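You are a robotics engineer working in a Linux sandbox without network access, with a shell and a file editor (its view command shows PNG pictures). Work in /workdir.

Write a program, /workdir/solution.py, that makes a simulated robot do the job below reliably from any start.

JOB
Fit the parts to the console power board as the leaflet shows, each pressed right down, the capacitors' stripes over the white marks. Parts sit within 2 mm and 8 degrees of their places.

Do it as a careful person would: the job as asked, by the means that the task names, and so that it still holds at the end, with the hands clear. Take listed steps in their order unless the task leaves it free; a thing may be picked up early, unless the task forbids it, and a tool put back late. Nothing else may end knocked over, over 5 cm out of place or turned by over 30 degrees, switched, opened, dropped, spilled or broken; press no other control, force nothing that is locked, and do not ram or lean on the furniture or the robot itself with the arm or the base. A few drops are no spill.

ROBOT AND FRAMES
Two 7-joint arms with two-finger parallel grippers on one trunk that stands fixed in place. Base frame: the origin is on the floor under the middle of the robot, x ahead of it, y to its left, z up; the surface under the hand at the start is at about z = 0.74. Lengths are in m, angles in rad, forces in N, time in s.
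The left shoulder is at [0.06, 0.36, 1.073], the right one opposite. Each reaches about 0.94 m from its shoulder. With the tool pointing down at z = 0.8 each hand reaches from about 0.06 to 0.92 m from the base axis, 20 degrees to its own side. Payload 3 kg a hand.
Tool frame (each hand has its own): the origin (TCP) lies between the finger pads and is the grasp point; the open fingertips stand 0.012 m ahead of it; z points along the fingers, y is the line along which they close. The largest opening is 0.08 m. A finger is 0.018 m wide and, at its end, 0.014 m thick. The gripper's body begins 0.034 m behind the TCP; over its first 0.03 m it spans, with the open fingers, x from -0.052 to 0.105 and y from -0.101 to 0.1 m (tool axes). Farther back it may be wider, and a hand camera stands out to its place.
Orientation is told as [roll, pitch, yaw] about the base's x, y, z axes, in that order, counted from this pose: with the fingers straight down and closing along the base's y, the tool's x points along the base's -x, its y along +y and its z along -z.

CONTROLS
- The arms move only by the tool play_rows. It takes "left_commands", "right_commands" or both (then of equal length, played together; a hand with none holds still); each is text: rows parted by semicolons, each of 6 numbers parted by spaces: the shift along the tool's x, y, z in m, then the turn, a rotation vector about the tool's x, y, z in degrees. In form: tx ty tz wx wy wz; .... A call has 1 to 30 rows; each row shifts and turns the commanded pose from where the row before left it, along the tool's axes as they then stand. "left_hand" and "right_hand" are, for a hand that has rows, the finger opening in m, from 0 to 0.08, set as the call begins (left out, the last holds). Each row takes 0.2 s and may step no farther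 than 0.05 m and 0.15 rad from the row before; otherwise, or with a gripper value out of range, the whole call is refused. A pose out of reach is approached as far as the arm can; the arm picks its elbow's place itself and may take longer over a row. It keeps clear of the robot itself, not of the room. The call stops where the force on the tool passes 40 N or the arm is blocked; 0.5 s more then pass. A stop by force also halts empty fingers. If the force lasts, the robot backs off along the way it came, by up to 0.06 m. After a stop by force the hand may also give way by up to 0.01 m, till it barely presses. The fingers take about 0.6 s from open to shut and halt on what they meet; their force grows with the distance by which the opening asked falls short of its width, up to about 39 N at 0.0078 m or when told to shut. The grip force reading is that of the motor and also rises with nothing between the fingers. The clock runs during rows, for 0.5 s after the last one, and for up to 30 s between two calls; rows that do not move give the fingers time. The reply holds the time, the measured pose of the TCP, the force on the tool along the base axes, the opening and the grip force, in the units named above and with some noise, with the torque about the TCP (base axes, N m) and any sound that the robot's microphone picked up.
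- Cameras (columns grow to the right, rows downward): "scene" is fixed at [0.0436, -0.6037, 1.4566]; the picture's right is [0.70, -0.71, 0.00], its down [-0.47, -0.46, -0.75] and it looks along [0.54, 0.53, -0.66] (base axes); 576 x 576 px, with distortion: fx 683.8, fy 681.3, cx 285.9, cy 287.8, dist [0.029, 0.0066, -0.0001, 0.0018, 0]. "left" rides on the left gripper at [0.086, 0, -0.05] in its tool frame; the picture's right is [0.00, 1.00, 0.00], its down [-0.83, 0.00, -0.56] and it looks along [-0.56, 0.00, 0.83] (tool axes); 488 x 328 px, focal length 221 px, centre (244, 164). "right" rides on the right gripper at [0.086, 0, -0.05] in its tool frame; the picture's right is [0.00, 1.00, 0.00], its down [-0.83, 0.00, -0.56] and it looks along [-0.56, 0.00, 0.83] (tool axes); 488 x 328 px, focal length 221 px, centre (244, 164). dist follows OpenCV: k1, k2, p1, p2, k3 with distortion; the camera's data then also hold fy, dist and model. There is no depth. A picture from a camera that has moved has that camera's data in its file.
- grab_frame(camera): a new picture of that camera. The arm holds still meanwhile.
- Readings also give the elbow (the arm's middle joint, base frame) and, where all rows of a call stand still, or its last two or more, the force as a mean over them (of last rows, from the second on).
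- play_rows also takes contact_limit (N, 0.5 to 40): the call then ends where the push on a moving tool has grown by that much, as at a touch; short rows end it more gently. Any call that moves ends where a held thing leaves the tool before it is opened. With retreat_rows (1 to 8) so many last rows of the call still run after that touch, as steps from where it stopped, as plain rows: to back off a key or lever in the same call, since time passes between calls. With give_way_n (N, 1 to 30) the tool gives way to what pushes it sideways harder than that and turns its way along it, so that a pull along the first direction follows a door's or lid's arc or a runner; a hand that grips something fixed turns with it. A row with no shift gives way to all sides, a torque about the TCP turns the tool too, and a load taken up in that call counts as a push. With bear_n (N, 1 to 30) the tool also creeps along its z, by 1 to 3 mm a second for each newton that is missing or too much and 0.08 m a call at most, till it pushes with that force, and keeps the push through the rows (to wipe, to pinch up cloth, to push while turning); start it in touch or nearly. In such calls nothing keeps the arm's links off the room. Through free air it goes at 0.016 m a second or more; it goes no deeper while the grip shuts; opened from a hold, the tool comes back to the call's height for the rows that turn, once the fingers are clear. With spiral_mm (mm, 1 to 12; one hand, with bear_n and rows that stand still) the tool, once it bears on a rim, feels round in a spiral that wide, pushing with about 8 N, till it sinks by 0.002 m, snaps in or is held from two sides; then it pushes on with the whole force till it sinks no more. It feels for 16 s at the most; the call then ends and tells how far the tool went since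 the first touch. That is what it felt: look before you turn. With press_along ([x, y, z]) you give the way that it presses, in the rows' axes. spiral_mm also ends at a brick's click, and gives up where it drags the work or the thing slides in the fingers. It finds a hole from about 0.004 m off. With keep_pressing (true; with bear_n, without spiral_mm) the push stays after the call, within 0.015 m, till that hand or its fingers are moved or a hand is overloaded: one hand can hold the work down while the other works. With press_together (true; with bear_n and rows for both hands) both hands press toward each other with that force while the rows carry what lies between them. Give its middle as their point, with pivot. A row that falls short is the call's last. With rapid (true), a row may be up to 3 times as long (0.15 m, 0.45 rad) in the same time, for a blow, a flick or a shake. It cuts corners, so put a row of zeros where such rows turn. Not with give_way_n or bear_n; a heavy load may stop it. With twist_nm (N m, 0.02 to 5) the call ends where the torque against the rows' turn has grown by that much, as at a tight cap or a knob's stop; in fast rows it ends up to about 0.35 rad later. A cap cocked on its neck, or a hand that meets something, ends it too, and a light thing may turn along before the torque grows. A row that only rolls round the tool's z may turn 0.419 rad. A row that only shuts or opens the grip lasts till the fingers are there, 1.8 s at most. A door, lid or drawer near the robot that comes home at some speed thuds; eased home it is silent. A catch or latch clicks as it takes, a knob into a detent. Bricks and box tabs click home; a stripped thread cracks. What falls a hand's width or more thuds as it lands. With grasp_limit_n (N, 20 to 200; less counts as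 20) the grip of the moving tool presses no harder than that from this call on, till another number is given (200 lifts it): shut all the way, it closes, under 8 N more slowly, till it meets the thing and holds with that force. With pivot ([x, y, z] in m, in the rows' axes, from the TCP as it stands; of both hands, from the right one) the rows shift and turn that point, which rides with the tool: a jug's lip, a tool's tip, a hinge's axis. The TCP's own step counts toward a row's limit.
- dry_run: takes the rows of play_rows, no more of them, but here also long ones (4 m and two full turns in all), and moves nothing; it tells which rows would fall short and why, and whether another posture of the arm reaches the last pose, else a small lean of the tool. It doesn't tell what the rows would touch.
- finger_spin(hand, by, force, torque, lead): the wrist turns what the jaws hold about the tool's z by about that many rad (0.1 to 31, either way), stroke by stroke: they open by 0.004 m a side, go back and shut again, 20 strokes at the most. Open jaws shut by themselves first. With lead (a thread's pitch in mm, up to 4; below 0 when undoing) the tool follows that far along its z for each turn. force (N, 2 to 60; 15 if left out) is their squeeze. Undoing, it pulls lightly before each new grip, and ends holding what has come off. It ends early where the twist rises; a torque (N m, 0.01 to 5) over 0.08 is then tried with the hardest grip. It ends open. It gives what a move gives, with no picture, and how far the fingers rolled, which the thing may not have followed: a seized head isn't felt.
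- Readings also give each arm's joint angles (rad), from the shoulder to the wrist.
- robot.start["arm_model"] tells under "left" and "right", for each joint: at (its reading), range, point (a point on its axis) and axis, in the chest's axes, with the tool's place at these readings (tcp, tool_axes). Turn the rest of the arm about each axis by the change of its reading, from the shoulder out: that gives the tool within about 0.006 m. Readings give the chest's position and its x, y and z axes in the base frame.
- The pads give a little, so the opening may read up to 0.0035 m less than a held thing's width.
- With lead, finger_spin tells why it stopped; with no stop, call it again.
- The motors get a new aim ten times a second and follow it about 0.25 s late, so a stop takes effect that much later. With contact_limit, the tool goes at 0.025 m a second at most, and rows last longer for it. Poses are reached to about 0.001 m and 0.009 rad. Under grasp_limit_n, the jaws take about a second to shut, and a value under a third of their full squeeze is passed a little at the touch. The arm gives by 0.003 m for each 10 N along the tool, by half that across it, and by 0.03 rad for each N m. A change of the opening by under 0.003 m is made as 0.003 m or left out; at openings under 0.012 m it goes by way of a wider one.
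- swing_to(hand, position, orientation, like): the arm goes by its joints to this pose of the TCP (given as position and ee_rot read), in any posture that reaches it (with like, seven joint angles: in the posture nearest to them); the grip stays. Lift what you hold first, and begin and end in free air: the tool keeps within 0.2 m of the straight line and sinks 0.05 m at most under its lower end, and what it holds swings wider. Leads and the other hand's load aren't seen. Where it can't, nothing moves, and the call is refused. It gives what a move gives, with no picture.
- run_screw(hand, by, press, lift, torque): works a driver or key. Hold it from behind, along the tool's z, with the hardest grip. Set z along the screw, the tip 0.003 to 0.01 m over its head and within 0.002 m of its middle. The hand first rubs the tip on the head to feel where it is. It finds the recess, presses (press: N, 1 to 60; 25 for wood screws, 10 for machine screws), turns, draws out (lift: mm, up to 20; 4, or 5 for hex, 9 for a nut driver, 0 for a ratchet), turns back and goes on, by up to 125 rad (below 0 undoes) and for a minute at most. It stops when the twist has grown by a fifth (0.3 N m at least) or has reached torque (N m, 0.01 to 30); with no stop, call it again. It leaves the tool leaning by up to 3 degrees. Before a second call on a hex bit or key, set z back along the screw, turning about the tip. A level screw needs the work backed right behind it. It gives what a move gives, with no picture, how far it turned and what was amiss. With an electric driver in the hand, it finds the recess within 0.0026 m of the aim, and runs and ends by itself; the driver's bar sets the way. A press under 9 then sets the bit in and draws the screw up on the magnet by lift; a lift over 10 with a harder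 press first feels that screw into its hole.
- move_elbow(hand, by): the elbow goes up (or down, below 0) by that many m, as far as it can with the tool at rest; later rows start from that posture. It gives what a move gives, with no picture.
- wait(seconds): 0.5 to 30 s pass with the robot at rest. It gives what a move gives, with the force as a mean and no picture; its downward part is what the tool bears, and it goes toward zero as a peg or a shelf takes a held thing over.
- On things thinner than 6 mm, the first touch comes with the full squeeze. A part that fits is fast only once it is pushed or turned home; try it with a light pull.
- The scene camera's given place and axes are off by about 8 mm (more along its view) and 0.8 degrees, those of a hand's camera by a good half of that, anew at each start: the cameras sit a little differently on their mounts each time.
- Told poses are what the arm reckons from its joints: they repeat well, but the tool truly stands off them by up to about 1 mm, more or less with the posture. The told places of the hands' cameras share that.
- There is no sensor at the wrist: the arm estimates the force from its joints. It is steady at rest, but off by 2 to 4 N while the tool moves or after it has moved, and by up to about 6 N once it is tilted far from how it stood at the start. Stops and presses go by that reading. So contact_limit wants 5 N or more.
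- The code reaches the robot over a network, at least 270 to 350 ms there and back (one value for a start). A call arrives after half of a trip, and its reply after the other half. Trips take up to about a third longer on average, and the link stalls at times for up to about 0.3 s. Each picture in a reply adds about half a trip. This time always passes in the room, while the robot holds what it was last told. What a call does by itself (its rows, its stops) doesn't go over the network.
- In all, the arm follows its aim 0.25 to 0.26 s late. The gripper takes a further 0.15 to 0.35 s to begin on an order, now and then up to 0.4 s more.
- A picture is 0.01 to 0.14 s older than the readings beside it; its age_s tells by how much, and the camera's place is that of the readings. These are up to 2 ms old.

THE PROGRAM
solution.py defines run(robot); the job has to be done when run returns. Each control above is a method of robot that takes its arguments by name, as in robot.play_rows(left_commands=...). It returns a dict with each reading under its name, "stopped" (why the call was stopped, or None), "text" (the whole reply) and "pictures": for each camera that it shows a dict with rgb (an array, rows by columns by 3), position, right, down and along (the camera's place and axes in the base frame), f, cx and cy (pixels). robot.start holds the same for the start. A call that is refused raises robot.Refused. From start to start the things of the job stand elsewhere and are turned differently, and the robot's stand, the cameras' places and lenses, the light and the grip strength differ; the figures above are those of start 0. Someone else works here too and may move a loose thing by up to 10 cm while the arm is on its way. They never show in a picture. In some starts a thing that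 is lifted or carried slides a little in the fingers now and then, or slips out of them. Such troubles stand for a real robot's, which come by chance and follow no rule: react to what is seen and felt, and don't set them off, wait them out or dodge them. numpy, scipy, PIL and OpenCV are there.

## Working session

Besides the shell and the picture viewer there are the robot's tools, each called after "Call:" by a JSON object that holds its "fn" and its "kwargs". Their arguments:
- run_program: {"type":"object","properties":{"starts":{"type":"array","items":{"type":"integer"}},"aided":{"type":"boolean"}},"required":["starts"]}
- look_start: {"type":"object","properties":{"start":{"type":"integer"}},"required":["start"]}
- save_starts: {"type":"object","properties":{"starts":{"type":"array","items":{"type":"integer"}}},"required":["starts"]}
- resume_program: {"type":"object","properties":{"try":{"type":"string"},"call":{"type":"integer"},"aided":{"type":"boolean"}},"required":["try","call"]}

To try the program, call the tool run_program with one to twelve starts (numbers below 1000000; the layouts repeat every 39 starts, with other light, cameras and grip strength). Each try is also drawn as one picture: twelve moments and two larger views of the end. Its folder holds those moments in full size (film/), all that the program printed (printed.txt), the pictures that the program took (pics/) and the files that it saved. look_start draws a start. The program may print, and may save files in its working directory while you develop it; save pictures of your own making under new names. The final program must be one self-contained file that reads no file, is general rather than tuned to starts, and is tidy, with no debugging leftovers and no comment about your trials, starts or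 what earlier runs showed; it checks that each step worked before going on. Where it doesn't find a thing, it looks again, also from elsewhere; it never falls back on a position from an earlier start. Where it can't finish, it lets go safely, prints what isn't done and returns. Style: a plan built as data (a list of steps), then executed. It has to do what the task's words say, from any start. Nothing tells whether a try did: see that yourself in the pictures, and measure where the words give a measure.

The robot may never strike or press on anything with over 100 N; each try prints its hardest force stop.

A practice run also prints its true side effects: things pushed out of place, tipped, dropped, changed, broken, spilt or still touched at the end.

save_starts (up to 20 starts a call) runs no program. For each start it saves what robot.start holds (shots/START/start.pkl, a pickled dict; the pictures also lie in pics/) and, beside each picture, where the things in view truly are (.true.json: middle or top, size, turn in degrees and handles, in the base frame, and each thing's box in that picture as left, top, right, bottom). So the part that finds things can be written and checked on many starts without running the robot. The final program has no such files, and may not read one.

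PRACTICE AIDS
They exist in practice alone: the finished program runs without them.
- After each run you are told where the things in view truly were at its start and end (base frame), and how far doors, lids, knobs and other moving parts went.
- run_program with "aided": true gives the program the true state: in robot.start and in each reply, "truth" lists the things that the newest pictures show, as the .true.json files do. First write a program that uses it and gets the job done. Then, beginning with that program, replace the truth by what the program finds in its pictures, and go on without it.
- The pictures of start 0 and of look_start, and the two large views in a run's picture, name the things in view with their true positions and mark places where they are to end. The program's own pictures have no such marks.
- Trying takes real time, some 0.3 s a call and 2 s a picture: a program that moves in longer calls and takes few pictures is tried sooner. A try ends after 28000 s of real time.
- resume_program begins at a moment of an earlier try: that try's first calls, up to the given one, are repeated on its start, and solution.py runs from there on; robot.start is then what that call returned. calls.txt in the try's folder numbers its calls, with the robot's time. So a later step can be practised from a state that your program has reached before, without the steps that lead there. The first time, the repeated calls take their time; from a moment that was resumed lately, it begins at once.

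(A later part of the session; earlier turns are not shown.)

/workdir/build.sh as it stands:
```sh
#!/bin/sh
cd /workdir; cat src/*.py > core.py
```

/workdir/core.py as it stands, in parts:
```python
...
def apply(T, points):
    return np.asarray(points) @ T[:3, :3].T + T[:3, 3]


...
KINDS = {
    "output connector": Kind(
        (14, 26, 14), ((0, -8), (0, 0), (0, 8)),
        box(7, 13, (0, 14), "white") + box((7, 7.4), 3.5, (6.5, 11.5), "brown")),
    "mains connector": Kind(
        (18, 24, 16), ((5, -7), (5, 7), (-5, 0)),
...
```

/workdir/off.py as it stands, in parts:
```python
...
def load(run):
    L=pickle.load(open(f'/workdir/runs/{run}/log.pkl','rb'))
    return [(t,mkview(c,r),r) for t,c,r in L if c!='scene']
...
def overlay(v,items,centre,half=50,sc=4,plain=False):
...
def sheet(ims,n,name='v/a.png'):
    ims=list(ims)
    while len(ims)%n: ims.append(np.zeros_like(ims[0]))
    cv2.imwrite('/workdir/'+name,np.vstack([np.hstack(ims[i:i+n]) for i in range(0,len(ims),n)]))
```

```bash
cd /workdir && cat src/30_board.py src/40_fit.py
```

```text
# ------------------------------------------------------------------------ pictures and board


@dataclass
class View:
    """One picture of a hand's camera, with the pose and opening of that hand."""
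    hand: str
    rgb: np.ndarray
    lens: np.ndarray            # f, cx, cy
    told: np.ndarray            # the camera's pose as the robot tells it
    camera: np.ndarray          # the same with the error of the mount taken out
    tool: np.ndarray
    opening: float
    colours: np.ndarray = None  # the picture without the camera's cast
    cache: dict = field(default_factory=dict)

    def project(self, points, camera=None):
        """Pixels of base-frame points, and their depths."""
        local = apply(inverse(self.camera if camera is None else camera), points)
        depth = np.maximum(local[..., 2], 1e-3)
        return self.lens[0] * local[..., :2] / depth[..., None] + self.lens[1:], local[..., 2]

    def flat(self, image, plane, centre, half, step):
        """The image as it falls on the z = 0 plane of a pose: columns along x, rows along y."""
        size = np.round(2 * np.asarray(half) / step).astype(int) + 1
        grid = np.array([[step, 0, centre[0] - half[0]], [0, step, centre[1] - half[1]], [0, 0, 1]])
        f, cx, cy = self.lens
        local = (inverse(self.camera) @ plane)[:3, [0, 1, 3]]
        warp = np.array([[f, 0, cx], [0, f, cy], [0, 0, 1]]) @ local @ grid
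        return cv2.warpPerspective(image, warp, tuple(size), flags=cv2.INTER_LINEAR | cv2.WARP_INVERSE_MAP)


def print_of_board(centre, half, step, angle=0.0):
    """The board's white print and the rims of its holes, drawn round a point of it."""
    fine = 4
    size = np.round(2 * np.asarray(half) / step).astype(int) + 1
    image = np.zeros((size[1] * fine, size[0] * fine), np.uint8)
    spin = turn(Z, angle)[:2, :2]

    def pixels(points):
        cells = ((np.asarray(points) * MM - centre) @ spin.T + half) / step
        return np.round(((cells + 0.5) * fine - 0.5) * 16).astype(np.int32)

    arc = np.radians(np.arange(0, 361, 10))
    circle = np.column_stack([np.cos(arc), np.sin(arc)])
    line = max(1, round(0.7 * MM / step * fine))
    for kind, spot in PLACES.values():
        part = KINDS[kind]
        reach = np.array(part.size[:2]) / 2 + 1.2
        if part.round:
            cv2.polylines(image, [pixels(spot + reach * circle)], True, 200, line, shift=4)
            cv2.fillPoly(image, [pixels(spot + reach * circle[18:])], 255, shift=4)
        else:
            box = reach * [[-1, -1], [1, -1], [1, 1], [-1, 1]]
            cv2.polylines(image, [pixels(spot + box)], True, 200, line, shift=4)
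        for pin in part.pins:
            cv2.fillPoly(image, [pixels(np.add(spot, pin) + 2.2 * circle)], 190, shift=4)
            cv2.fillPoly(image, [pixels(np.add(spot, pin) + 1.25 * circle)], 0, shift=4)
    return cv2.resize(image, tuple(size), interpolation=cv2.INTER_AREA).astype(np.float32)


def whiteness(view):
    """Bright where the picture is neither green nor dark."""
    return view.rgb[..., 0].astype(np.float32)


def band_pass(image, fine, coarse):
    return cv2.GaussianBlur(image, (0, 0), fine) - cv2.GaussianBlur(image, (0, 0), coarse)


def search_board(view, height):
    """Best match of the board's print anywhere in a picture: its pose and the score."""
    step, half, span = 2 * MM, np.array([0.115, 0.115]), np.array([0.45, 0.45])
    axis = view.camera[:3, 2]
    centre = (view.camera[:3, 3] + axis * (height - view.camera[2, 3]) / axis[2])[:2]
    flat = view.flat(cv2.GaussianBlur(whiteness(view), (0, 0), 0.7), pose((0, 0, height)), centre, span, step)
    flat = np.clip(band_pass(flat, 0.8, 4), -25, 25)
    best = (0.0, None)
    for angle in np.arange(0, 360, 3):
        model = band_pass(print_of_board(np.zeros(2), half, step, angle), 0.8, 4)
        scores = cv2.matchTemplate(flat, np.clip(model, -40, 40), cv2.TM_CCORR)
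        _, score, _, spot = cv2.minMaxLoc(scores)
        if score > best[0]:
            best = (score, angle, spot, np.clip(model, -40, 40))
    _, angle, (column, row), model = best
    patch = flat[row:row + model.shape[0], column:column + model.shape[1]][np.abs(model) > 2]
    score = np.corrcoef(patch, model[np.abs(model) > 2])[0, 1]
    middle = centre - span + half + np.array([column, row]) * step
    return pose((*middle, height), turn(Z, angle)), score


def match_print(view, board, centre, half, reach, step=0.25 * MM):
    """Where a patch of the board's print shows: its offset in the board's plane, and the score."""
    half = np.round(np.asarray(half) / step) * step
    reach = round(reach / step) * step
    depth = view.project(apply(board, [*centre, 0]))[1]
    blur = max(0.75 * depth / view.lens[0] / step, 0.6)
    coarse = 3 * MM / step
    margin = round(2 * coarse)
    model = band_pass(print_of_board(centre, half + margin * step, step), blur, coarse)
    seen = band_pass(view.flat(whiteness(view), board, centre, half + reach + margin * step, step), 0.6, coarse)
    inner = np.s_[margin:-margin, margin:-margin]
    scores = cv2.matchTemplate(seen[inner], model[inner], cv2.TM_CCOEFF_NORMED)
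    _, score, _, (column, row) = cv2.minMaxLoc(scores)
    if not (0 < column < scores.shape[1] - 1 and 0 < row < scores.shape[0] - 1):
        return np.zeros(2), 0.0
    peak = []
    for index, (low, top, high) in ((column, scores[row, column - 1:column + 2]), (row, scores[row - 1:row + 2, column])):
        peak.append(index + 0.5 * (low - high) / min(low - 2 * top + high, -1e-9))
    return np.array(peak) * step - reach, score


def board_marks(view, board, coarse):
    """Points of the board and the pixels at which they show: whole footprints, or single holes."""
    points, pixels = [], []
    for kind, spot in PLACES.values():
        part = KINDS[kind]
        if coarse:
            patches = [(np.array(spot) * MM, (np.array(part.size[:2]) / 2 + 3) * MM, 9 * MM, 0.5 * MM, 0.5)]
        else:
            patches = [(np.add(spot, pin) * MM, np.full(2, 2.75 * MM), 1.5 * MM, 0.25 * MM, 0.65) for pin in part.pins]
        for centre, half, reach, step, least in patches:
            offset, score = match_print(view, board, centre, half, reach, step)
            if score > least:
                points.append([*centre, 0])
                pixels.append(view.project(apply(board, [*(centre + offset), 0]))[0])
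    return np.reshape(points, (-1, 3)), np.reshape(pixels, (-1, 2))


def sight_board(view, board):
    """The board's holes in one picture, from a rough pose: points and pixels, or None."""
    for coarse in (True, False, False):
        points, pixels = board_marks(view, board, coarse)
        if len(points) < (5 if coarse else 12):
            return None
        prior = np.array([0.02, 0.02, 0.01, 0.02, 0.02, 0.1])

        def errors(v):
            seen = view.project(apply(board @ from_vector(v), points))[0]
            return np.r_[(seen - pixels).ravel(), 0.3 * v / prior]

        fit = least_squares(errors, np.zeros(6), loss="soft_l1", f_scale=0.4, x_scale=prior)
        board = board @ from_vector(fit.x)
    good = np.hypot(*fit.fun[:-6].reshape(-1, 2).T) < 0.8
    return (points[good], pixels[good], board) if good.sum() >= 12 else None


def calibrate(sightings, board):
    """The board's pose and the error of each camera's mount, from views of the board.

    Each view may stand off its told pose by a little, as the arms do."""
    mount_spread = np.array([5 * MM] * 3 + [0.01] * 3)
    arm_spread = np.array([0.4 * MM] * 3 + [0.001] * 3)
    board_spread = np.array([0.05, 0.05, 0.02, 0.002, 0.002, 0.2])
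    spread = np.vstack([board_spread, mount_spread, mount_spread] + [arm_spread] * len(sightings))

    def errors(values):
        steps = values.reshape(-1, 6) * spread
        found = board @ from_vector(steps[0])
        out = [values]
        for (view, points, pixels), own in zip(sightings, steps[3:]):
            camera = view.told @ from_vector(steps[1 + HANDS.index(view.hand)] + own)
            out.append((view.project(apply(found, points), camera)[0] - pixels).ravel() / 0.25)
        return np.concatenate(out)

    steps = least_squares(errors, np.zeros(spread.size), method="lm").x.reshape(-1, 6) * spread
    return board @ from_vector(steps[0]), {hand: from_vector(steps[1 + i]) for i, hand in enumerate(HANDS)}


# ----------------------------------------------------------------- fitting shapes to pictures


def draw(shape, local, lens, window, fine=1):
    """Labels and inverse depths of a shape, posed in a camera's frame, in a window of pixels."""
    left, top, width, height = window
    f = lens[0] * fine
    centre = (lens[1:] - (left, top) + 0.5) * fine - 0.5
    corners = apply(local, shape.corners)
    pixels = f * corners[:, :2] / np.maximum(corners[:, 2:], 5e-3) + centre
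    fixed = np.round(pixels * 16).astype(np.int32)
    normals = shape.normals @ local[:3, :3].T
    levels = np.sum(normals * apply(local, shape.anchors), axis=1)
    labels = np.zeros((height * fine, width * fine), np.uint8)
    nearness = np.zeros(labels.shape, np.float32)
    columns = ((np.arange(width * fine) - centre[0]) / f).astype(np.float32)
    rows = ((np.arange(height * fine) - centre[1]) / f).astype(np.float32)
    for index in np.flatnonzero(levels < -2e-4):
        outline = fixed[slice(*shape.spans[index])]
        x0, y0 = np.maximum(outline.min(0) >> 4, 0)
        x1, y1 = np.minimum((outline.max(0) >> 4) + 2, labels.shape[::-1])
        if x1 <= x0 or y1 <= y0:
            continue
        mask = np.zeros((y1 - y0, x1 - x0), np.uint8)
        cv2.fillConvexPoly(mask, outline - (x0 << 4, y0 << 4), 1, shift=4)
        a, b, c = (normals[index] / levels[index]).astype(np.float32)
        near = (a * columns[x0:x1] + c) + (b * rows[y0:y1])[:, None]
        front = (near > nearness[y0:y1, x0:x1]) & mask.view(bool)
        np.copyto(nearness[y0:y1, x0:x1], near, where=front)
        np.copyto(labels[y0:y1, x0:x1], np.uint8(shape.labels[index]), where=front)
    return labels, nearness


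def blurred(image, sigma):
    return cv2.GaussianBlur(image, (0, 0), sigma, borderType=cv2.BORDER_REPLICATE)


def filled_in(image, known, sigma):
    """The image smoothed over its known pixels and carried on into the others."""
    weight = known.astype(np.float32)
    stack = np.dstack([image * weight[..., None], weight])
    total = blurred(stack, sigma)
    for share in (1e-2, 1e-4, 1e-6):
        stack = cv2.resize(stack, None, fx=0.4, fy=0.4, interpolation=cv2.INTER_AREA)
        total += share * cv2.resize(blurred(stack, sigma), weight.shape[::-1], interpolation=cv2.INTER_LINEAR)
        if min(stack.shape[:2]) < 3:
            break
    return total[..., :-1] / (total[..., -1:] + 1e-12)


def contrast(change, colour):
    """A change of colour in units of what shading and grain can cause: brightness and two hues."""
    level = colour.mean(-1) + 0.02
    step = change.mean(-1)
    hue = change - (step / level)[..., None] * colour
    hue_spread = 0.06 + 0.06 * level
    return np.stack([step / (0.05 + 0.13 * level), (hue[..., 0] - hue[..., 1]) / hue_spread,
                     (hue[..., 2] - 0.5 * (hue[..., 0] + hue[..., 1])) / (1.4 * hue_spread)], -1)


def mismatch(seen, expected):
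    """From 0 for like colours to 1 for unlike ones."""
    square = np.sum(contrast(seen - expected, expected) ** 2, -1)
    return square / (square + 4)


def nearest_shade(seen, material, play=0.0):
    """The colour nearest to the one seen that the material can have."""
    colour, darkest, brightest = MATERIALS[material]
    colour = np.array(colour, np.float32)
    shade = np.clip(seen.mean(-1, keepdims=True) / colour.mean(), darkest, brightest)
    limit = play * shade * colour.mean()
    return shade * colour + np.clip(seen - shade * colour, -limit, limit)


def mat_colour(views):
    """The colour in which a camera shows the mat, which then serves as its grey card."""
    pixels = np.vstack([blurred(view.rgb.astype(np.float32), 2)[::4, ::4].reshape(-1, 3) for view in views]) + 1
    ratios = pixels / pixels[:, 1:2]
    usual = np.array(MATERIALS["mat"][0])
    for reach in (0.12, 0.06, 0.04):
        green = np.all(np.abs(ratios - usual) < reach, axis=1) & (pixels[:, 1] > 30)
        usual = np.median(ratios[green], 0)
    return usual * np.median(pixels[green, 1])


def balanced(rgb, card, even_out):
    """The picture in the colours of MATERIALS; `even_out` also lifts the shadows that lie on the mat."""
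    mat = np.array(MATERIALS["mat"][0], np.float32)
    image = rgb * (mat / card).astype(np.float32)
    if even_out:
        small = cv2.resize(image, None, fx=0.25, fy=0.25, interpolation=cv2.INTER_AREA)
        green = np.all(np.abs(small / (small[..., 1:2] + 1e-3) - mat) < 0.045, axis=-1) & (small[..., 1] > 0.35)
        green = cv2.erode(green.astype(np.uint8), np.ones((3, 3), np.uint8)).astype(np.float32)
        sums = blurred(np.dstack([green * small[..., 1], green]), 4)
        sums += 0.03 * blurred(sums, 16) + 1e-4
        image /= cv2.resize(sums[..., 0] / sums[..., 1], image.shape[1::-1])[..., None]
    return image


def finger_nearness(view, tool, opening):
    """Inverse depth of a hand's fingers over the whole picture, drawn a little too large."""
    window = (0, 0, *view.rgb.shape[1::-1])
    nearness = draw(finger_shape(opening), inverse(view.camera) @ tool, view.lens, window)[1]
    return cv2.dilate(nearness, np.ones((3, 3), np.uint8))


def hidden_by(view):
    if "hidden" not in view.cache:
        view.cache["hidden"] = finger_nearness(view, view.tool, view.opening)
    return view.cache["hidden"]


def compare(shape, T, view, soften=0.0, steps=True):
    """How well a posed shape explains a picture.

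    Returns the area (mm2) that it explains better than the surroundings would, the area that it
    covers, and the normal equations for a step of the pose in the base frame."""
    fine = 2 if soften else 3
    sigma = np.hypot(0.75, soften)
    rim = int(1.5 + 1.5 * sigma)
    local = inverse(view.camera) @ T
    pixels, depths = view.project(apply(T, shape.corners))
    x0, y0 = np.maximum(pixels.min(0) - rim - 5, 0).astype(int)
    x1, y1 = np.minimum(pixels.max(0) + rim + 6, view.rgb.shape[1::-1]).astype(int)
    if depths.min() < 0.03 or x1 - x0 < 20 or y1 - y0 < 20:
        return 0.0, 0.0, np.zeros((6, 6)), np.zeros(6)
    size = (x1 - x0, y1 - y0)
    labels, nearness = draw(shape, local, view.lens, (x0, y0, *size), fine)
    sharp = view.colours[y0:y1, x0:x1]
    seen = blurred(sharp, soften) if soften else sharp
    coarse = labels[fine // 2::fine, fine // 2::fine]
    nearness = nearness[fine // 2::fine, fine // 2::fine]
    around = np.ones((2 * rim + 1,) * 2, np.uint8)
    reach = cv2.dilate(nearness, around)
    nearness = np.where(nearness > 0, cv2.dilate(nearness, around[:3, :3]), reach)
    usable = (reach > 0) & ~(hidden_by(view)[y0:y1, x0:x1] > nearness)

    inner = cv2.erode(coarse, around[:3, :3]) == cv2.dilate(coarse, around[:3, :3])
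    weight = ((0.03 + inner) * usable).ravel()
    count = len(shape.materials) + 1
    total = np.bincount(coarse.ravel(), weight, count) + 1e-6
    means = np.column_stack([np.bincount(coarse.ravel(), weight * sharp[..., c].ravel(), count) for c in range(3)])
    table = np.zeros((count, 4), np.float32)
    for label, material in enumerate(shape.materials, 1):
        table[label] = (*nearest_shade(means[label] / total[label], material, 0.07), 1)
    layer = blurred(cv2.resize(table[labels], size, interpolation=cv2.INTER_AREA), sigma)
    behind = filled_in(sharp, reach == 0, 2.0)[usable]
    seen, cover = seen[usable], layer[usable][:, 3]
    expected = layer[usable][:, :3] + (1 - cover[:, None]) * behind
    depth = 1 / nearness[usable]
    cell = (depth / view.lens[0] / MM) ** 2
    gain = np.sum(cell * (mismatch(seen, behind) - mismatch(seen, expected)))
    if not steps:
        return gain, np.sum(cell * cover), None, None

    rows, columns = np.nonzero(usable)
    rays = np.column_stack([(columns + x0 - view.lens[1]) / view.lens[0],
                            (rows + y0 - view.lens[2]) / view.lens[0], np.ones(len(rows))])
    slopes = []
    for dx, dy in ((1, 0), (0, 1)):
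        slope = cv2.Sobel(layer, cv2.CV_32F, dx, dy, ksize=1, scale=0.5)[usable]
        slopes.append(contrast(slope[:, :3] - slope[:, 3:] * behind, expected))
    error = contrast(seen - expected, expected)
    trust = 1 / (1 + np.sum(error ** 2, -1) / 4)
    along = np.stack([slopes[0], slopes[1], -slopes[0] * rays[:, :1] - slopes[1] * rays[:, 1:2]], -1)
    along = -(along * (view.lens[0] / depth)[:, None, None]) @ view.camera[:3, :3].T
    lever = apply(view.camera, rays * depth[:, None]) - apply(T, shape.corners.mean(0))
    jacobian = np.concatenate([along, np.cross(lever[:, None], along)], -1)
    jacobian = (jacobian * np.sqrt(trust)[:, None, None]).reshape(-1, 6)
    error = (error * np.sqrt(trust)[:, None]).ravel()
    return gain, np.sum(cell * cover), jacobian.T @ jacobian, jacobian.T @ error


def fit_shape(shape, T, views, spread=(5, 5, 3, 15, 15, 30), axes=np.eye(3), stages=(2, 2, 2, 1, 1, 1, 0, 0, 0, 0)):
    """The pose near T at which a shape fits the pictures best, and the gain and cover per picture.

    `spread` is the doubt about T along and about the given axes, in mm and degrees."""
    centre = shape.corners.mean(0)
    basis = np.kron(np.eye(2), axes)
    scale = np.r_[np.array(spread[:3]) * MM, np.radians(spread[3:])]
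    prior = basis @ np.diag(8 / scale ** 2) @ basis.T
    start = T
    for soften in stages:
        results = [compare(shape, T, view, soften) for view in views]
        off = np.r_[apply(T, centre) - apply(start, centre), to_vector(T @ inverse(start))[3:]]
        step = 1.4 * np.linalg.solve(sum(r[2] for r in results) + 1.4 * prior, sum(r[3] for r in results) - prior @ off)
        step /= max(1.0, np.linalg.norm(step[:3]) / (2 * MM), np.linalg.norm(step[3:]) / 0.2)
        T = pose(apply(T, centre)) @ from_vector(step) @ pose(-apply(T, centre)) @ T
    return T, np.array([compare(shape, T, view, steps=False)[:2] for view in views])
```

```bash
cd /workdir && cat src/50_search.py t5.py off.py devlib.py solution.py truth.py
```

```text
# ------------------------------------------------------------------ searching for loose parts

CELL = 1.5 * MM
LAYER = 3 * MM
DIRECTIONS = 6
NAMES = list(MATERIALS)


def resting_turns(kind):
    """The orientations, up to a turn about the vertical, in which a part can rest."""
    on_side = [frame(X, Z), frame(X, -Z), frame(X, Y), frame(X, -Y)]
    if kind.either_way:
        on_side = on_side[::2]
    if min(kind.size) < 0.5 * max(kind.size) and not kind.round:
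        on_side = [R for R in on_side if abs(R[2, np.argmin(kind.size)]) > 0.5]
    return on_side + [np.eye(3), turn(X, 180)]


class Template:
    """A resting part seen from above: points with their materials, and points on its edges."""

    def __init__(self, kind, rotation):
        corners = kind.shape.corners @ rotation.T
        low, high = corners.min(0), corners.max(0)
        self.rest = pose(-np.r_[(low + high)[:2] / 2, low[2]], rotation)
        self.yaws = np.arange(0, 180 if kind.either_way and abs(rotation[2, 2]) > 0.5 else 360, 12)
        fine, half = 3, 20
        above = pose((0, 0, 2.0), np.diag([1.0, -1, -1]))
        lens = np.array([2.0 / CELL, half, half])
        labels, nearness = draw(kind.shape, inverse(above) @ self.rest, lens, (0, 0, 2 * half, 2 * half), fine)
        channel = np.array([-1] + [NAMES.index(name) for name in kind.shape.materials])[labels]
        height = np.where(labels > 0, 2.0 - 1 / np.maximum(nearness, 1e-6), 0).astype(np.float32)
        if kind.round and abs(rotation[2, 2]) < 0.5:
            height = np.minimum(height, 0.75 * height.max())
        rows, columns = np.indices(labels.shape)
        plane = np.dstack([(columns + 0.5) / fine - 0.5 - half, half + 0.5 - (rows + 0.5) / fine]) * CELL

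        pins = channel == NAMES.index("pin")
        inside = (channel >= 0) & (((rows % 6 == 1) & (columns % 6 == 1)) | (pins & (rows % 3 == 1) & (columns % 3 == 1)))
        self.areas = np.column_stack([plane[inside], height[inside]])
        self.channels = channel[inside]
        self.area_weights = np.where(pins[inside], 4.5, 9.0).astype(np.float32)

        relief = blurred(np.dstack([channel == c for c in np.unique(channel)] + [height / (5 * MM)]).astype(np.float32), 1)
        gx, gy = cv2.Sobel(relief, -1, 1, 0), -cv2.Sobel(relief, -1, 0, 1)
        strength = np.sum(gx ** 2 + gy ** 2, -1)
        free = strength > 6
        chosen = []
        for row, column in sorted(zip(*np.nonzero(free)), key=lambda at: -strength[at]):
            if free[row, column]:
                chosen.append((row, column))
                free[max(row - 3, 0):row + 4, max(column - 3, 0):column + 4] = False
        chosen = tuple(np.transpose(chosen[::2]))
        self.edges = np.column_stack([plane[chosen], cv2.dilate(height, np.ones((5, 5), np.uint8))[chosen]])
        self.normals = 0.5 * np.degrees(np.arctan2(2 * np.sum(gx * gy, -1), np.sum(gx ** 2 - gy ** 2, -1)))[chosen]
        self.total = self.area_weights.sum() + EDGE_WEIGHT * len(self.edges)


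EDGE_WEIGHT = 14.0
SHADES = 40


@cache
def templates(name):
    return [Template(KINDS[name], rotation) for rotation in resting_turns(KINDS[name])]


@cache
def material_table():
    """For every colour: how much better each material explains it than the mat or the table does."""
    levels = (np.arange(SHADES, dtype=np.float32) + 0.5) ** 1.5 * (2.2 / SHADES ** 1.5)
    seen = np.stack(np.meshgrid(levels, levels, levels, indexing="ij"), -1).reshape(-1, 3)
    costs = np.column_stack([mismatch(seen * 1.6, nearest_shade(seen, name, 0.02) * 1.6) for name in NAMES])
    ground = costs[:, :2].min(1, keepdims=True)
    return np.column_stack([ground - costs, ground]).astype(np.float32)


def material_scores(image):
    bins = np.minimum(SHADES * (np.maximum(image, 0) / 2.2) ** (1 / 1.5), SHADES - 1).astype(np.int32)
    return material_table()[(bins[..., 0] * SHADES + bins[..., 1]) * SHADES + bins[..., 2]]


def edge_scores(image):
    """How clearly an edge of each direction runs through each pixel."""
    image = np.log(image + 0.15)
    gx, gy = cv2.Sobel(image, -1, 1, 0, scale=0.25), cv2.Sobel(image, -1, 0, 1, scale=0.25)
    xx, xy, yy = (np.sum(a * b, -1, keepdims=True) for a, b in ((gx, gx), (gx, gy), (gy, gy)))
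    twice = np.radians(np.arange(DIRECTIONS, dtype=np.float32) * 360 / DIRECTIONS)
    return np.maximum((xx - yy) * np.cos(twice) + 2 * xy * np.sin(twice), -0.3 * (xx + yy)) / (xx + yy + 0.06) - 0.2


def smooth_with_mask(view):
    """The picture smoothed for the coarse search, with a fourth channel that is 1 off the fingers."""
    if "smooth" not in view.cache:
        view.cache["smooth"] = np.dstack([blurred(view.colours, 0.7), hidden_by(view) == 0]).astype(np.float32)
    return view.cache["smooth"]


def evidence(views, centre, half, floor, layers):
    """Material and edge scores on level planes round a point, averaged over the views that see it."""
    count = 2 * half + 1
    total = np.zeros((layers, count, count, len(NAMES) + 1 + DIRECTIONS), np.float32)
    weight = np.zeros((layers, count, count, 1), np.float32)
    for view in views:
        flat = np.vstack([view.flat(smooth_with_mask(view), pose((0, 0, floor + layer * LAYER)), centre,
                                    (half * CELL,) * 2, CELL) for layer in range(layers)])
        seen = cv2.erode(flat[..., 3], np.ones((3, 3), np.uint8)) > 0.99
        scores = np.dstack([material_scores(flat[..., :3]), edge_scores(flat[..., :3])])
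        total += (scores * seen[..., None]).reshape(total.shape)
        weight += seen.reshape(weight.shape)
    return total / np.maximum(weight, 1)


def propose(names, views, centre, reach, levels):
    """Rough resting poses for kinds of parts near a point, best first: (score, name, pose).

    `levels` are the heights of what a part may rest on there."""
    radius = int(np.ceil(reach / CELL))
    half = radius + 18
    floor = min(levels)
    layers = int((max(levels) - floor + 45 * MM) / LAYER) + 1
    volume = evidence(views, centre, half, floor, layers)
    strides = np.array(volume.strides[:3])[::-1] // volume.itemsize
    steps = np.array([(i, j) for i in range(-radius, radius + 1) for j in range(-radius, radius + 1)])
    bases = (steps + half) @ strides[:2]
    values = volume.ravel()
    found = []
    for name, level in itertools.product(names, levels):
        for template in templates(name):
            points = np.vstack([template.areas, template.edges])
            weights = np.r_[template.area_weights, np.full(len(template.edges), EDGE_WEIGHT, np.float32)]
            spins = np.array([turn(Z, yaw) for yaw in template.yaws])
            cells = np.round((points @ spins.transpose(0, 2, 1) + (0, 0, level - floor)) / (CELL, CELL, LAYER))
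            bins = np.round((template.normals + template.yaws[:, None]) * DIRECTIONS / 180) % DIRECTIONS
            channels = np.hstack([np.tile(template.channels, (len(spins), 1)), len(NAMES) + 1 + bins])
            offsets = (cells @ strides + channels).astype(np.int32)
            sparse = np.flatnonzero(np.all((steps + radius) % 2 == 0, axis=1))
            scores = values[bases[sparse, None, None] + offsets] @ weights
            for _ in range(2):
                step, spin = np.unravel_index(np.argmax(scores), scores.shape)
                scores[:, (spin + np.arange(-3, 4)) % len(spins)] = -np.inf
                near = np.flatnonzero(np.abs(steps - steps[sparse[step]]).max(1) <= 1)
                close = (spin + np.arange(-1, 2)) % len(spins)
                exact = values[bases[near, None, None] + offsets[close]] @ weights
                step, spin = np.unravel_index(np.argmax(exact), exact.shape)
                T = pose((*(centre + steps[near[step]] * CELL), level), spins[close[spin]]) @ template.rest
                found.append((exact.max() / template.total, name, T))
    return sorted(found, key=lambda item: -item[0])

from off import *
import collections
res={}
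for run in ('005_start1','005_start16'):
    L=load(run); board,m,S=calib(L)
    D=collections.defaultdict(list)
    for t,v,r in L:
        if t!='board': D[t].append(v)
    for (name,c),V in D.items():
        t0=time.time()
        lev=[board[2,3]-0.018]+([board[2,3]-0.026] if c[2]<0.752 else [])
        P=propose(list(KINDS),V,np.array(c[:2]),0.006,lev); t1=time.time()
        own=[p for p in P if p[1]==name][:4]
        F=[fit_shape(KINDS[name].shape,p[2],V) for p in own]; t2=time.time()
        k=int(np.argmax([f[1][:,0].sum() for f in F])); T=F[k][0]
        other=[p for p in P if p[1]!=name][0]
        print(name[:12].ljust(12),np.array([p[0] for p in own]),other[1][:8],round(other[0],2),'gain',np.array([f[1][:,0].sum()/f[1][:,1].sum() for f in F]),k,'err',(apply(T,KINDS[name].middle-[0,0,0.0035])-c)*1e3,'up',T[2,:3],'%.1f %.1f'%(t1-t0,t2-t1))
        res[run,name,c]=(T,V)
pickle.dump(res,open('v/fits.pkl','wb'))
import pickle, time, sys
from core import *
import core
np.set_printoptions(precision=2,suppress=True,linewidth=170)
def mkview(c,r):
    p=r['pictures'][c]; rd=r['read']
    R=np.column_stack([p['right'],p['down'],p['along']]); u,_,vt=np.linalg.svd(R)
    told=pose(p['position'],u@vt)
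    tool=pose(rd[c+'_position'],Rotation.from_euler('xyz',rd[c+'_ee_rot']).as_matrix()@FINGERS_DOWN)
    return View(c,p['rgb'],np.array([p['f'],p['cx'],p['cy']]),told,told.copy(),tool,rd[c+'_opening'])
def load(run):
    L=pickle.load(open(f'/workdir/runs/{run}/log.pkl','rb'))
    return [(t,mkview(c,r),r) for t,c,r in L if c!='scene']
def calib(L,verbose=False):
    V=[v for t,v,r in L if t=='board']
    t0=time.time(); board,sc=search_board(V[0],0.765)
    if verbose: print('search',board[:3,3]*1e3,np.degrees(np.arctan2(board[1,0],board[0,0])),sc,time.time()-t0)
    S=[]
    for v in V:
        s=sight_board(v,board)
        if s: S.append((v,s[0],s[1]))
        if verbose: print(v.hand,s and (len(s[0]),s[2][:3,3]*1e3,np.std(v.project(apply(s[2],s[0]))[0]-s[1]).round(2)))
    if verbose: print(time.time()-t0)
    board,m=calibrate(S,board)
    for t,v,r in L: v.camera=v.told@m[v.hand]
    for h in HANDS:
        if any(v.hand==h for v in V):
            card=mat_colour([v for v in V if v.hand==h])
            for t,v,r in L:
                if v.hand==h: v.colours=balanced(v.rgb,card,True)
    if verbose: print('board',board[:3,3]*1e3,np.degrees(to_vector(board)[3:]),{h:to_vector(x)*[1e3,1e3,1e3,57.3,57.3,57.3] for h,x in m.items()},time.time()-t0)
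    return board,m,S
def overlay(v,items,centre,half=50,sc=4,plain=False):
    u=np.round(v.project(centre)[0]).astype(int); x0,y0=u[0]-half,u[1]-half
    M=np.array([[sc,0,(0.5-x0)*sc-0.5],[0,sc,(0.5-y0)*sc-0.5]],float)
    im=cv2.warpAffine(v.rgb,M,(2*half*sc,2*half*sc),flags=cv2.INTER_CUBIC)
    im=(255*(im/255.)**0.7).astype(np.uint8)[...,::-1].copy()
    if not plain:
      for shape,T in items:
        lab,_=draw(shape,inverse(v.camera)@T,v.lens,(x0,y0,2*half,2*half),sc)
        e=(lab!=np.roll(lab,1,0))|(lab!=np.roll(lab,1,1))
        im[e]=(0.35*im[e]+0.65*np.array((255,0,255))).astype(np.uint8)
    return cv2.rotate(im,cv2.ROTATE_180)
def sheet(ims,n,name='v/a.png'):
    ims=list(ims)
    while len(ims)%n: ims.append(np.zeros_like(ims[0]))
    cv2.imwrite('/workdir/'+name,np.vstack([np.hstack(ims[i:i+n]) for i in range(0,len(ims),n)]))
import numpy as np, pickle, cv2
from scipy.spatial.transform import Rotation as Rot
R0=np.diag([-1.,1,-1])
def rpy(r,p,y): return Rot.from_euler('xyz',[r,p,y],degrees=True).as_matrix()@R0
class Bot:
    def __init__(s,robot):
        s.r=robot; s.last=robot.start; s.log=[]; s.f=open('log.txt','w')
        s.cmd={h:s.pose(h) for h in ('left','right')}
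    def p(s,*a): print(*a,file=s.f,flush=True)
    def pose(s,h):
        return np.array(s.last[h+'_position']), Rot.from_euler('xyz',s.last[h+'_ee_rot']).as_matrix()@R0
    def rows(s,p0,Ra,p1,Rb,step=0.04,ang=0.13):
        rv=Rot.from_matrix(Ra.T@Rb).as_rotvec()
        n=int(max(1,np.ceil(np.linalg.norm(p1-p0)/step),np.ceil(np.linalg.norm(rv)/ang)))
        out=[];R=Ra
        for i in range(n):
            t=R.T@(p1-p0)/n
            out.append(list(t)+list(np.degrees(rv/n)))
            R=R@Rot.from_rotvec(rv/n).as_matrix()
        return out
    def txt(s,rows): return '; '.join(' '.join('%.6f'%v for v in r) for r in rows)
    def move(s,h,p=None,R=None,grip=None,step=0.04,hold=0,tag='',**kw):
        p0,Ra=s.cmd[h]
        if R is None: R=Ra
        if p is None: p=p0
        p=np.array(p,float)
        rows=s.rows(p0,Ra,p,R,step)+[[0]*6]*hold
        s.cmd[h]=(p,R)
        for i in range(0,len(rows),30):
            a={h+'_commands':s.txt(rows[i:i+30])}
            if grip is not None: a[h+'_hand']=grip
            s.last=s.r.play_rows(**a,**kw)
            if s.last['stopped']:
                s.p('   STOP',s.last['stopped']); s.cmd[h]=s.pose(h); break
        s.rep(h,p,R,tag)
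        if 'bear_n' in kw: s.cmd[h]=s.pose(h); s.p('   ',[l for l in s.last['text'].split('\n') if not l.startswith(('left','right','chest','time'))])
        return s.last
    def rep(s,h,p,R,tag=''):
        q,Rq=s.pose(h)
        s.p(h[0],tag,q,'err',np.round((q-p)*1e3,1),np.round(np.degrees(Rot.from_matrix(Rq@R.T).as_rotvec()),1),'F',s.last[h+'_contact_force'],'o',s.last[h+'_opening'],s.last[h+'_finger_force'],'t',s.last['time'])
    def wait(s,h,t=0.5):
        s.last=s.r.wait(seconds=t); s.rep(h,*s.cmd[h],'wait')
    def shot(s,cam,tag=''):
        r=s.r.grab_frame(camera=cam); r['read']={k:v for k,v in s.last.items() if k not in('text','truth')}
        s.log.append((tag,cam,r))
        return r
    def save(s,name='log.pkl'):
        pickle.dump(s.log,open(name,'wb'))
import sys, os, time
sys.path.insert(0,'/workdir')
from devlib import *
CAM=np.array([0.086,0,-0.05]); AL=np.array([-0.5625,0,0.8268])
def run(robot):
    b=Bot(robot)
    try: go(b,robot)
    finally: b.save()
def go(b,robot):
    T=robot.start['truth']
    bx,by,_=[t for t in T if t['name']=='console power board'][0]['centre']
    def look(h,tgt,d,R,tag,ray=AL):
        c=np.array(tgt)-d*(R@ray)
        b.move(h,c-R@CAM,R,hold=2); b.shot(h,tag)
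    b.move('left',[0.38,0.5,1.05],rpy(0,0,0))
    h='right'
    b.move(h,[bx-0.05,by,1.0],rpy(0,0,0))
    for pitch,yaw,d in ((0,0,0.2),(30,0,0.2),(15,70,0.17),(5,0,0.14),(15,-70,0.17),(15,0,0.2)):
        look(h,[bx-0.01,by,0.763],d,rpy(0,pitch,yaw),'board')
    C=np.array([0.45,0.1,0.98])
    R=rpy(0,-56,90)
    b.move(h,[0.45,-0.15,1.0],R)
    b.move('left',C,rpy(0,0,0),grip=0.04)
    look(h,C+[0,0,0.03],0.23,R,'g')
    for yaw in (-45,-90,0,45,90):
        b.move('left',C,rpy(0,0,yaw),hold=2)
        b.shot(h,'g')
    look(h,C+[0,0,0.02],0.15,R,'g')
    look(h,C+[0,0,-0.02],0.15,R,'g')
    b.move(h,b.cmd[h][0]+[0,-0.05,-0.07])
    b.move('left',C,rpy(0,0,0),hold=2)
    look(h,C+[0,0,-0.04],0.135,rpy(0,-45,90),'g')
    for d in (0.02,0.005):
        b.move('left',grip=d,hold=5); b.shot('left','own')
    b.move('left',grip=0.0,hold=5); b.shot('left','own')
    b.move('left',grip=0.06,hold=5); b.shot('left','own')
    b.p(robot.dry_run(left_commands='0 0 0 0 0 100; 0.1 0 0 0 0 0; -0.9 0 0 0 0 0'))
import json
def truth(s):
    T={}
    for c in ('scene','left','right'):
        d=json.load(open(f'/workdir/shots/{s}/pics/000_{c}.true.json'))
        for t in d['things']: T[(t['name'],tuple(t['centre']))]=t
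    return list(T.values())
```

```bash
cd /workdir && python3 - <<'E'
import re
s=open('src/50_search.py').read()
s=s.replace("height = np.where(labels > 0, 2.0 - 1 / np.maximum(nearness, 1e-6), 0).astype(np.float32)",
"height = np.clip(2.0 - 1 / np.maximum(nearness, 1e-6), 0, high[2] - low[2]).astype(np.float32)")
open('src/50_search.py','w').write(s)
E
./build.sh && time python3 t5.py
```

```text
copper choke [ 0.27  0.19 -0.01 -0.02] bridge r 0.22 gain [0.44 0.2  0.08 0.04] 0 err [ 0.72 -0.4  -0.09] up [-0.    1.    0.01] 0.3 0.6
small capaci [0.13 0.11 0.1  0.07] bridge r -0.01 gain [0.17 0.27 0.19 0.13] 1 err [ 0.23  0.32 -0.29] up [ 0.99 -0.11  0.01] 0.1 0.5
large capaci [0.15 0.14 0.13 0.11] mains co 0.18 gain [0.25 0.19 0.05 0.11] 0 err [1.02 1.14 0.32] up [ 1.   -0.01  0.01] 0.1 0.6
mains connec [0.38 0.38 0.24 0.24] bridge r 0.29 gain [0.44 0.43 0.4  0.42] 0 err [ 1.18  0.91 -0.15] up [-0.04  0.02 -1.  ] 0.1 0.4
small capaci [0.14 0.13 0.13 0.13] bridge r 0.18 gain [0.26 0.37 0.28 0.08] 1 err [0.4  0.09 0.2 ] up [ 0.98 -0.17  0.12] 0.1 0.4
transistor h [0.21 0.21 0.03 0.03] output c 0.15 gain [0.45 0.41 0.02 0.18] 0 err [ 0.51  0.29 -1.31] up [-0.02  1.    0.  ] 0.1 0.8
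disc varisto [0.35 0.32 0.15 0.1 ] bridge r 0.15 gain [0.57 0.61 0.59 0.6 ] 1 err [ 0.49 -0.06 -0.6 ] up [-0.09  0.03  1.  ] 0.1 0.3
bridge recti [0.38 0.23 0.22 0.15] mains co 0.13 gain [0.47 0.18 0.24 0.2 ] 0 err [-0.57 -0.1   1.68] up [0.01 0.02 1.  ] 0.1 0.4
transformer  [0.35 0.29 0.26 0.25] film cap 0.45 gain [0.56 0.46 0.36 0.35] 0 err [ 0.06 -0.28  1.74] up [-0.    0.01  1.  ] 0.1 0.9
small capaci [0.13 0.12 0.12 0.06] bridge r 0.06 gain [0.27 0.32 0.26 0.16] 1 err [ 0.47 -0.46  0.38] up [ 1.   -0.07  0.03] 0.1 0.4
film capacit [0.58 0.51 0.39 0.34] mains co 0.17 gain [0.74 0.73 0.71 0.43] 0 err [ 0.5  -0.35  1.51] up [ 0.03  1.   -0.02] 0.1 0.4
large capaci [0.19 0.18 0.17 0.16] mains co 0.21 gain [0.2  0.21 0.31 0.24] 2 err [ 0.76 -0.5   1.02] up [ 1.   -0.02  0.03] 0.1 0.8
output conne [0.34 0.34 0.31 0.27] bridge r 0.04 gain [0.58 0.58 0.67 0.57] 2 err [ 0.36  0.1  -0.2 ] up [ 1.   -0.   -0.08] 0.1 0.4
mains connec [0.18 0.17 0.15 0.11] bridge r 0.19 gain [0.39 0.37 0.31 0.29] 0 err [ 0.05 -0.13 -0.58] up [ 0.99 -0.   -0.11] 0.1 0.4
small capaci [0.13 0.13 0.12 0.09] bridge r 0.04 gain [0.28 0.22 0.19 0.14] 0 err [-0.33  0.05 -0.62] up [ 0.99 -0.09  0.11] 0.1 0.4
copper choke [0.3  0.12 0.05 0.03] bridge r 0.27 gain [ 0.4   0.21 -0.01 -0.  ] 0 err [-1.05 -1.54 -0.72] up [-0.01  1.    0.03] 0.1 0.5
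small capaci [0.06 0.05 0.05 0.05] bridge r 0.06 gain [0.29 0.2  0.12 0.08] 0 err [-1.11 -0.12 -1.27] up [ 0.96 -0.2   0.21] 0.1 0.4
disc varisto [0.38 0.37 0.14 0.14] bridge r 0.2 gain [0.57 0.63 0.61 0.6 ] 1 err [-0.93 -0.93 -0.9 ] up [-0.03  0.01  1.  ] 0.1 0.3
large capaci [0.17 0.14 0.13 0.11] mains co 0.15 gain [0.26 0.2  0.11 0.13] 0 err [ 0.04 -0.31 -0.75] up [ 0.99 -0.08  0.11] 0.1 0.6
transistor h [0.23 0.21 0.03 0.02] bridge r 0.17 gain [0.4  0.43 0.19 0.2 ] 1 err [ 0.3  -0.53 -1.66] up [-0.01  1.   -0.  ] 0.1 0.8
bridge recti [0.38 0.22 0.22 0.16] mains co 0.13 gain [0.41 0.15 0.15 0.26] 0 err [-1.03  0.5   0.04] up [0.04 0.07 1.  ] 0.1 0.3
small capaci [0.15 0.11 0.11 0.11] bridge r 0.06 gain [0.15 0.17 0.12 0.26] 3 err [-0.08  1.12 -0.1 ] up [ 0.98 -0.07  0.19] 0.1 0.4
transformer  [0.33 0.28 0.25 0.25] film cap 0.42 gain [0.5  0.41 0.31 0.34] 0 err [ 0.38 -0.05  0.98] up [0.   0.02 1.  ] 0.1 0.8
output conne [0.32 0.32 0.31 0.3 ] bridge r 0.06 gain [0.55 0.67 0.56 0.56] 1 err [ 0.49 -0.06 -1.96] up [ 1.   -0.02 -0.03] 0.1 0.5
large capaci [0.16 0.16 0.16 0.15] bridge r 0.24 gain [0.28 0.19 0.16 0.16] 0 err [ 0.13 -0.63 -1.07] up [ 1.   -0.02  0.08] 0.1 0.7
film capacit [0.51 0.47 0.33 0.27] output c 0.15 gain [0.67 0.65 0.43 0.64] 0 err [ 0.46  0.7  -0.1 ] up [-0.03  1.    0.02] 0.1 0.4
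real	0m23.037s
user	0m21.980s
sys	0m1.177s
```

View /workdir/start0/pics/000_scene.png

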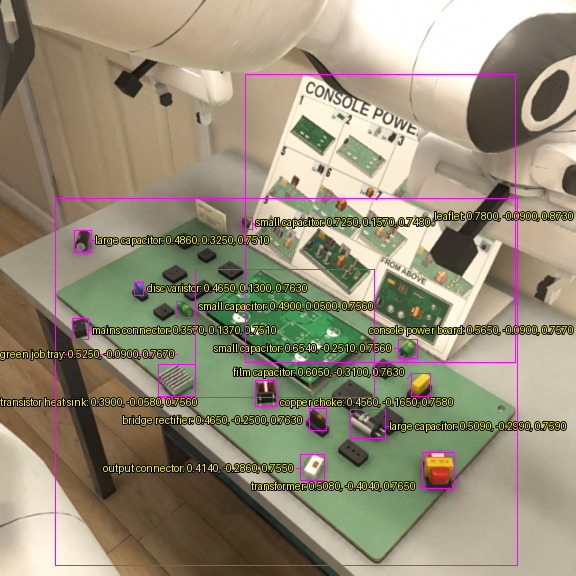

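```bash
cd /workdir && cat > t6.py <<'E'
from off import *
res=pickle.load(open('v/fits.pkl','rb'))
names=sys.argv[1].split(',')
ims=[]
for (run,name,c),(T,V) in res.items():
    if any(name.startswith(n) for n in names):
        for v in V:
            ctr=apply(T,KINDS[name].middle)
            ims.append(overlay(v,[(KINDS[name].shape,T)],ctr,half=40,sc=4,plain=True))
            ims.append(overlay(v,[(KINDS[name].shape,T)],ctr,half=40,sc=4))
sheet(ims[:30],6)
E
python3 t6.py copper,transf
```

```text
(no output)
```

View /workdir/v/a.png

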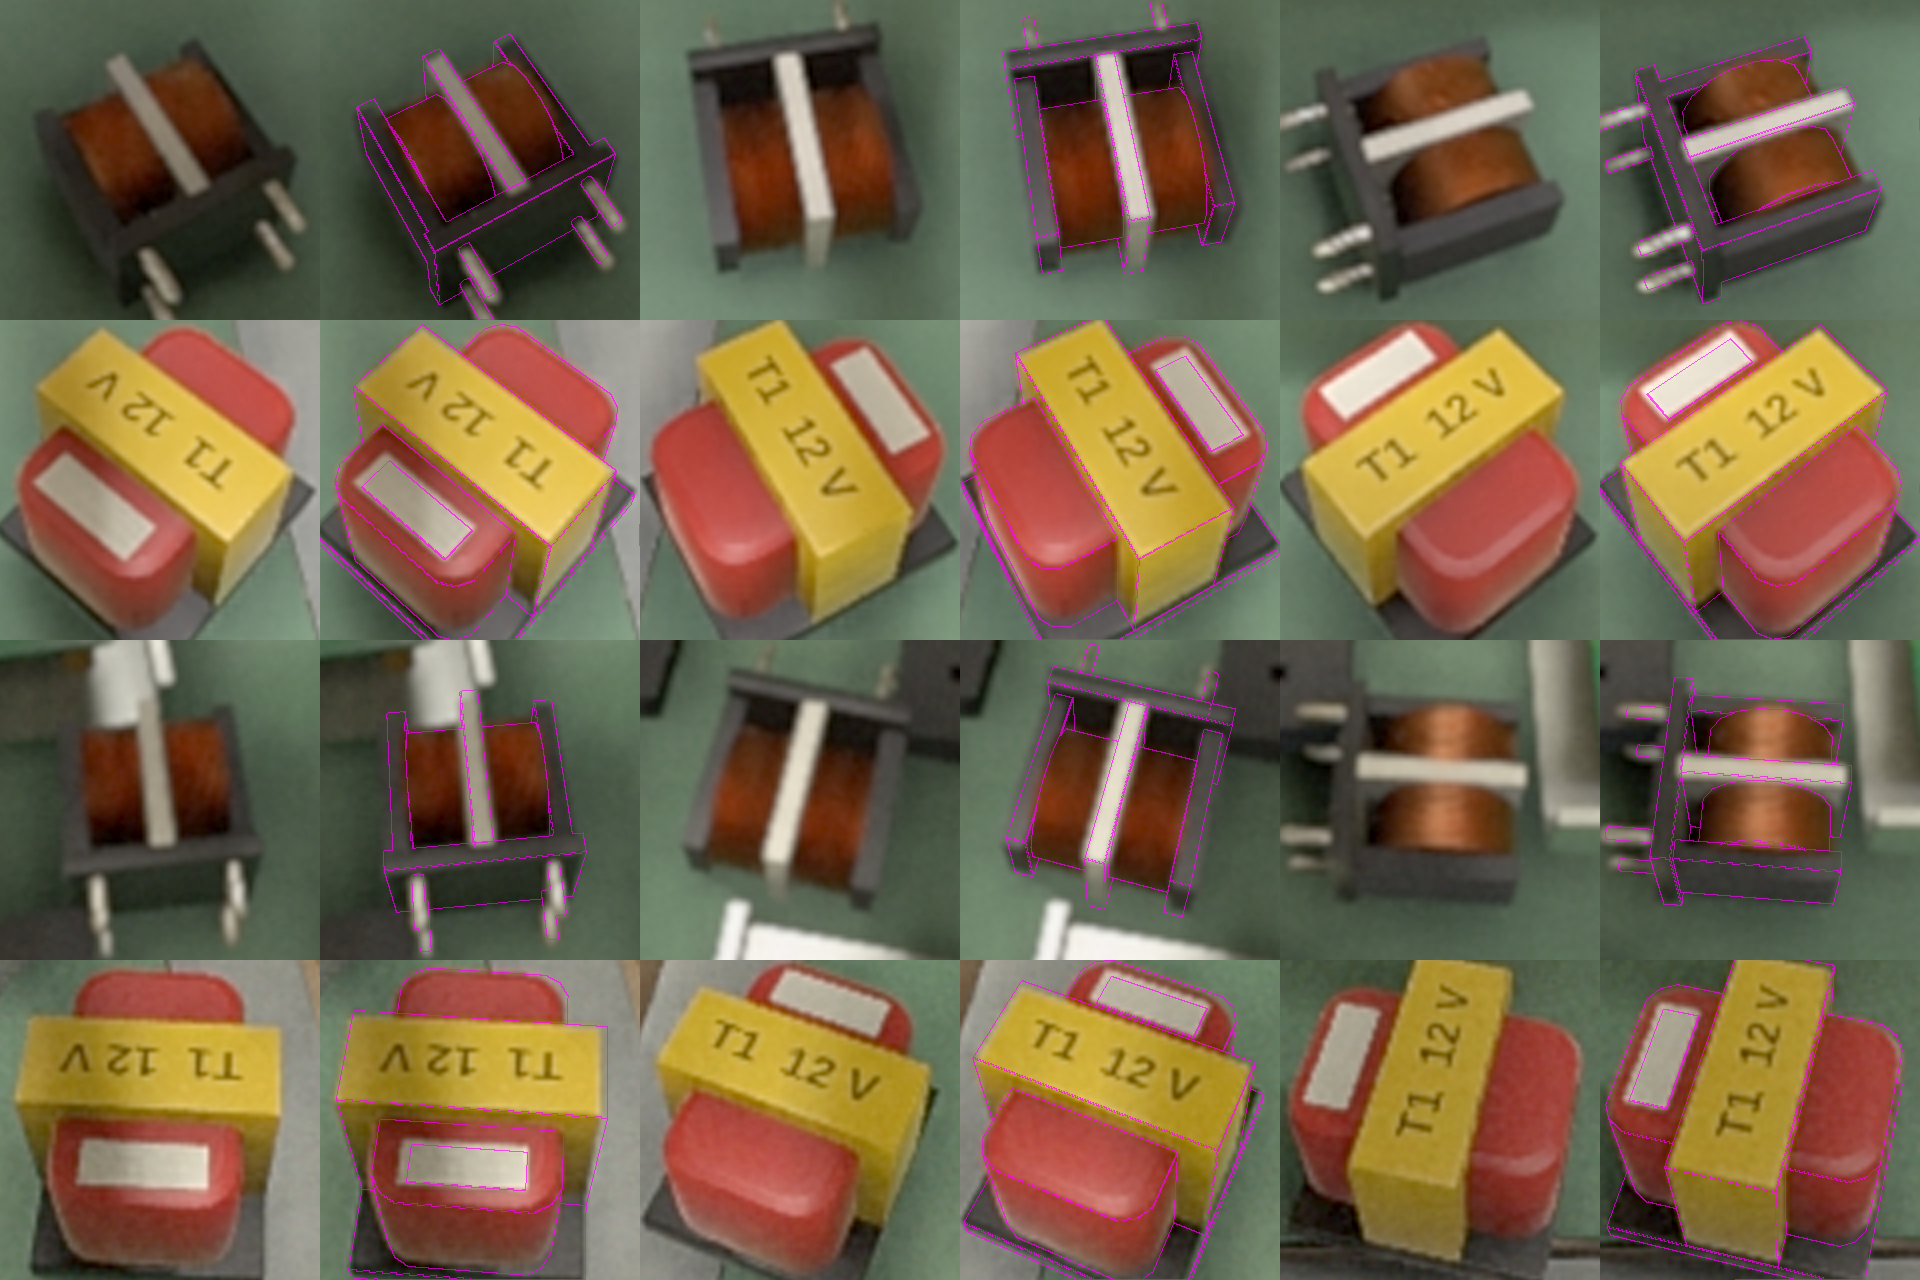

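```bash
cd /workdir && python3 t6.py transi,bridge,disc && cp v/a.png v/b.png && python3 t6.py small,large && cp v/a.png v/c.png && python3 t6.py mains,output,film
```

```text
(no output)
```

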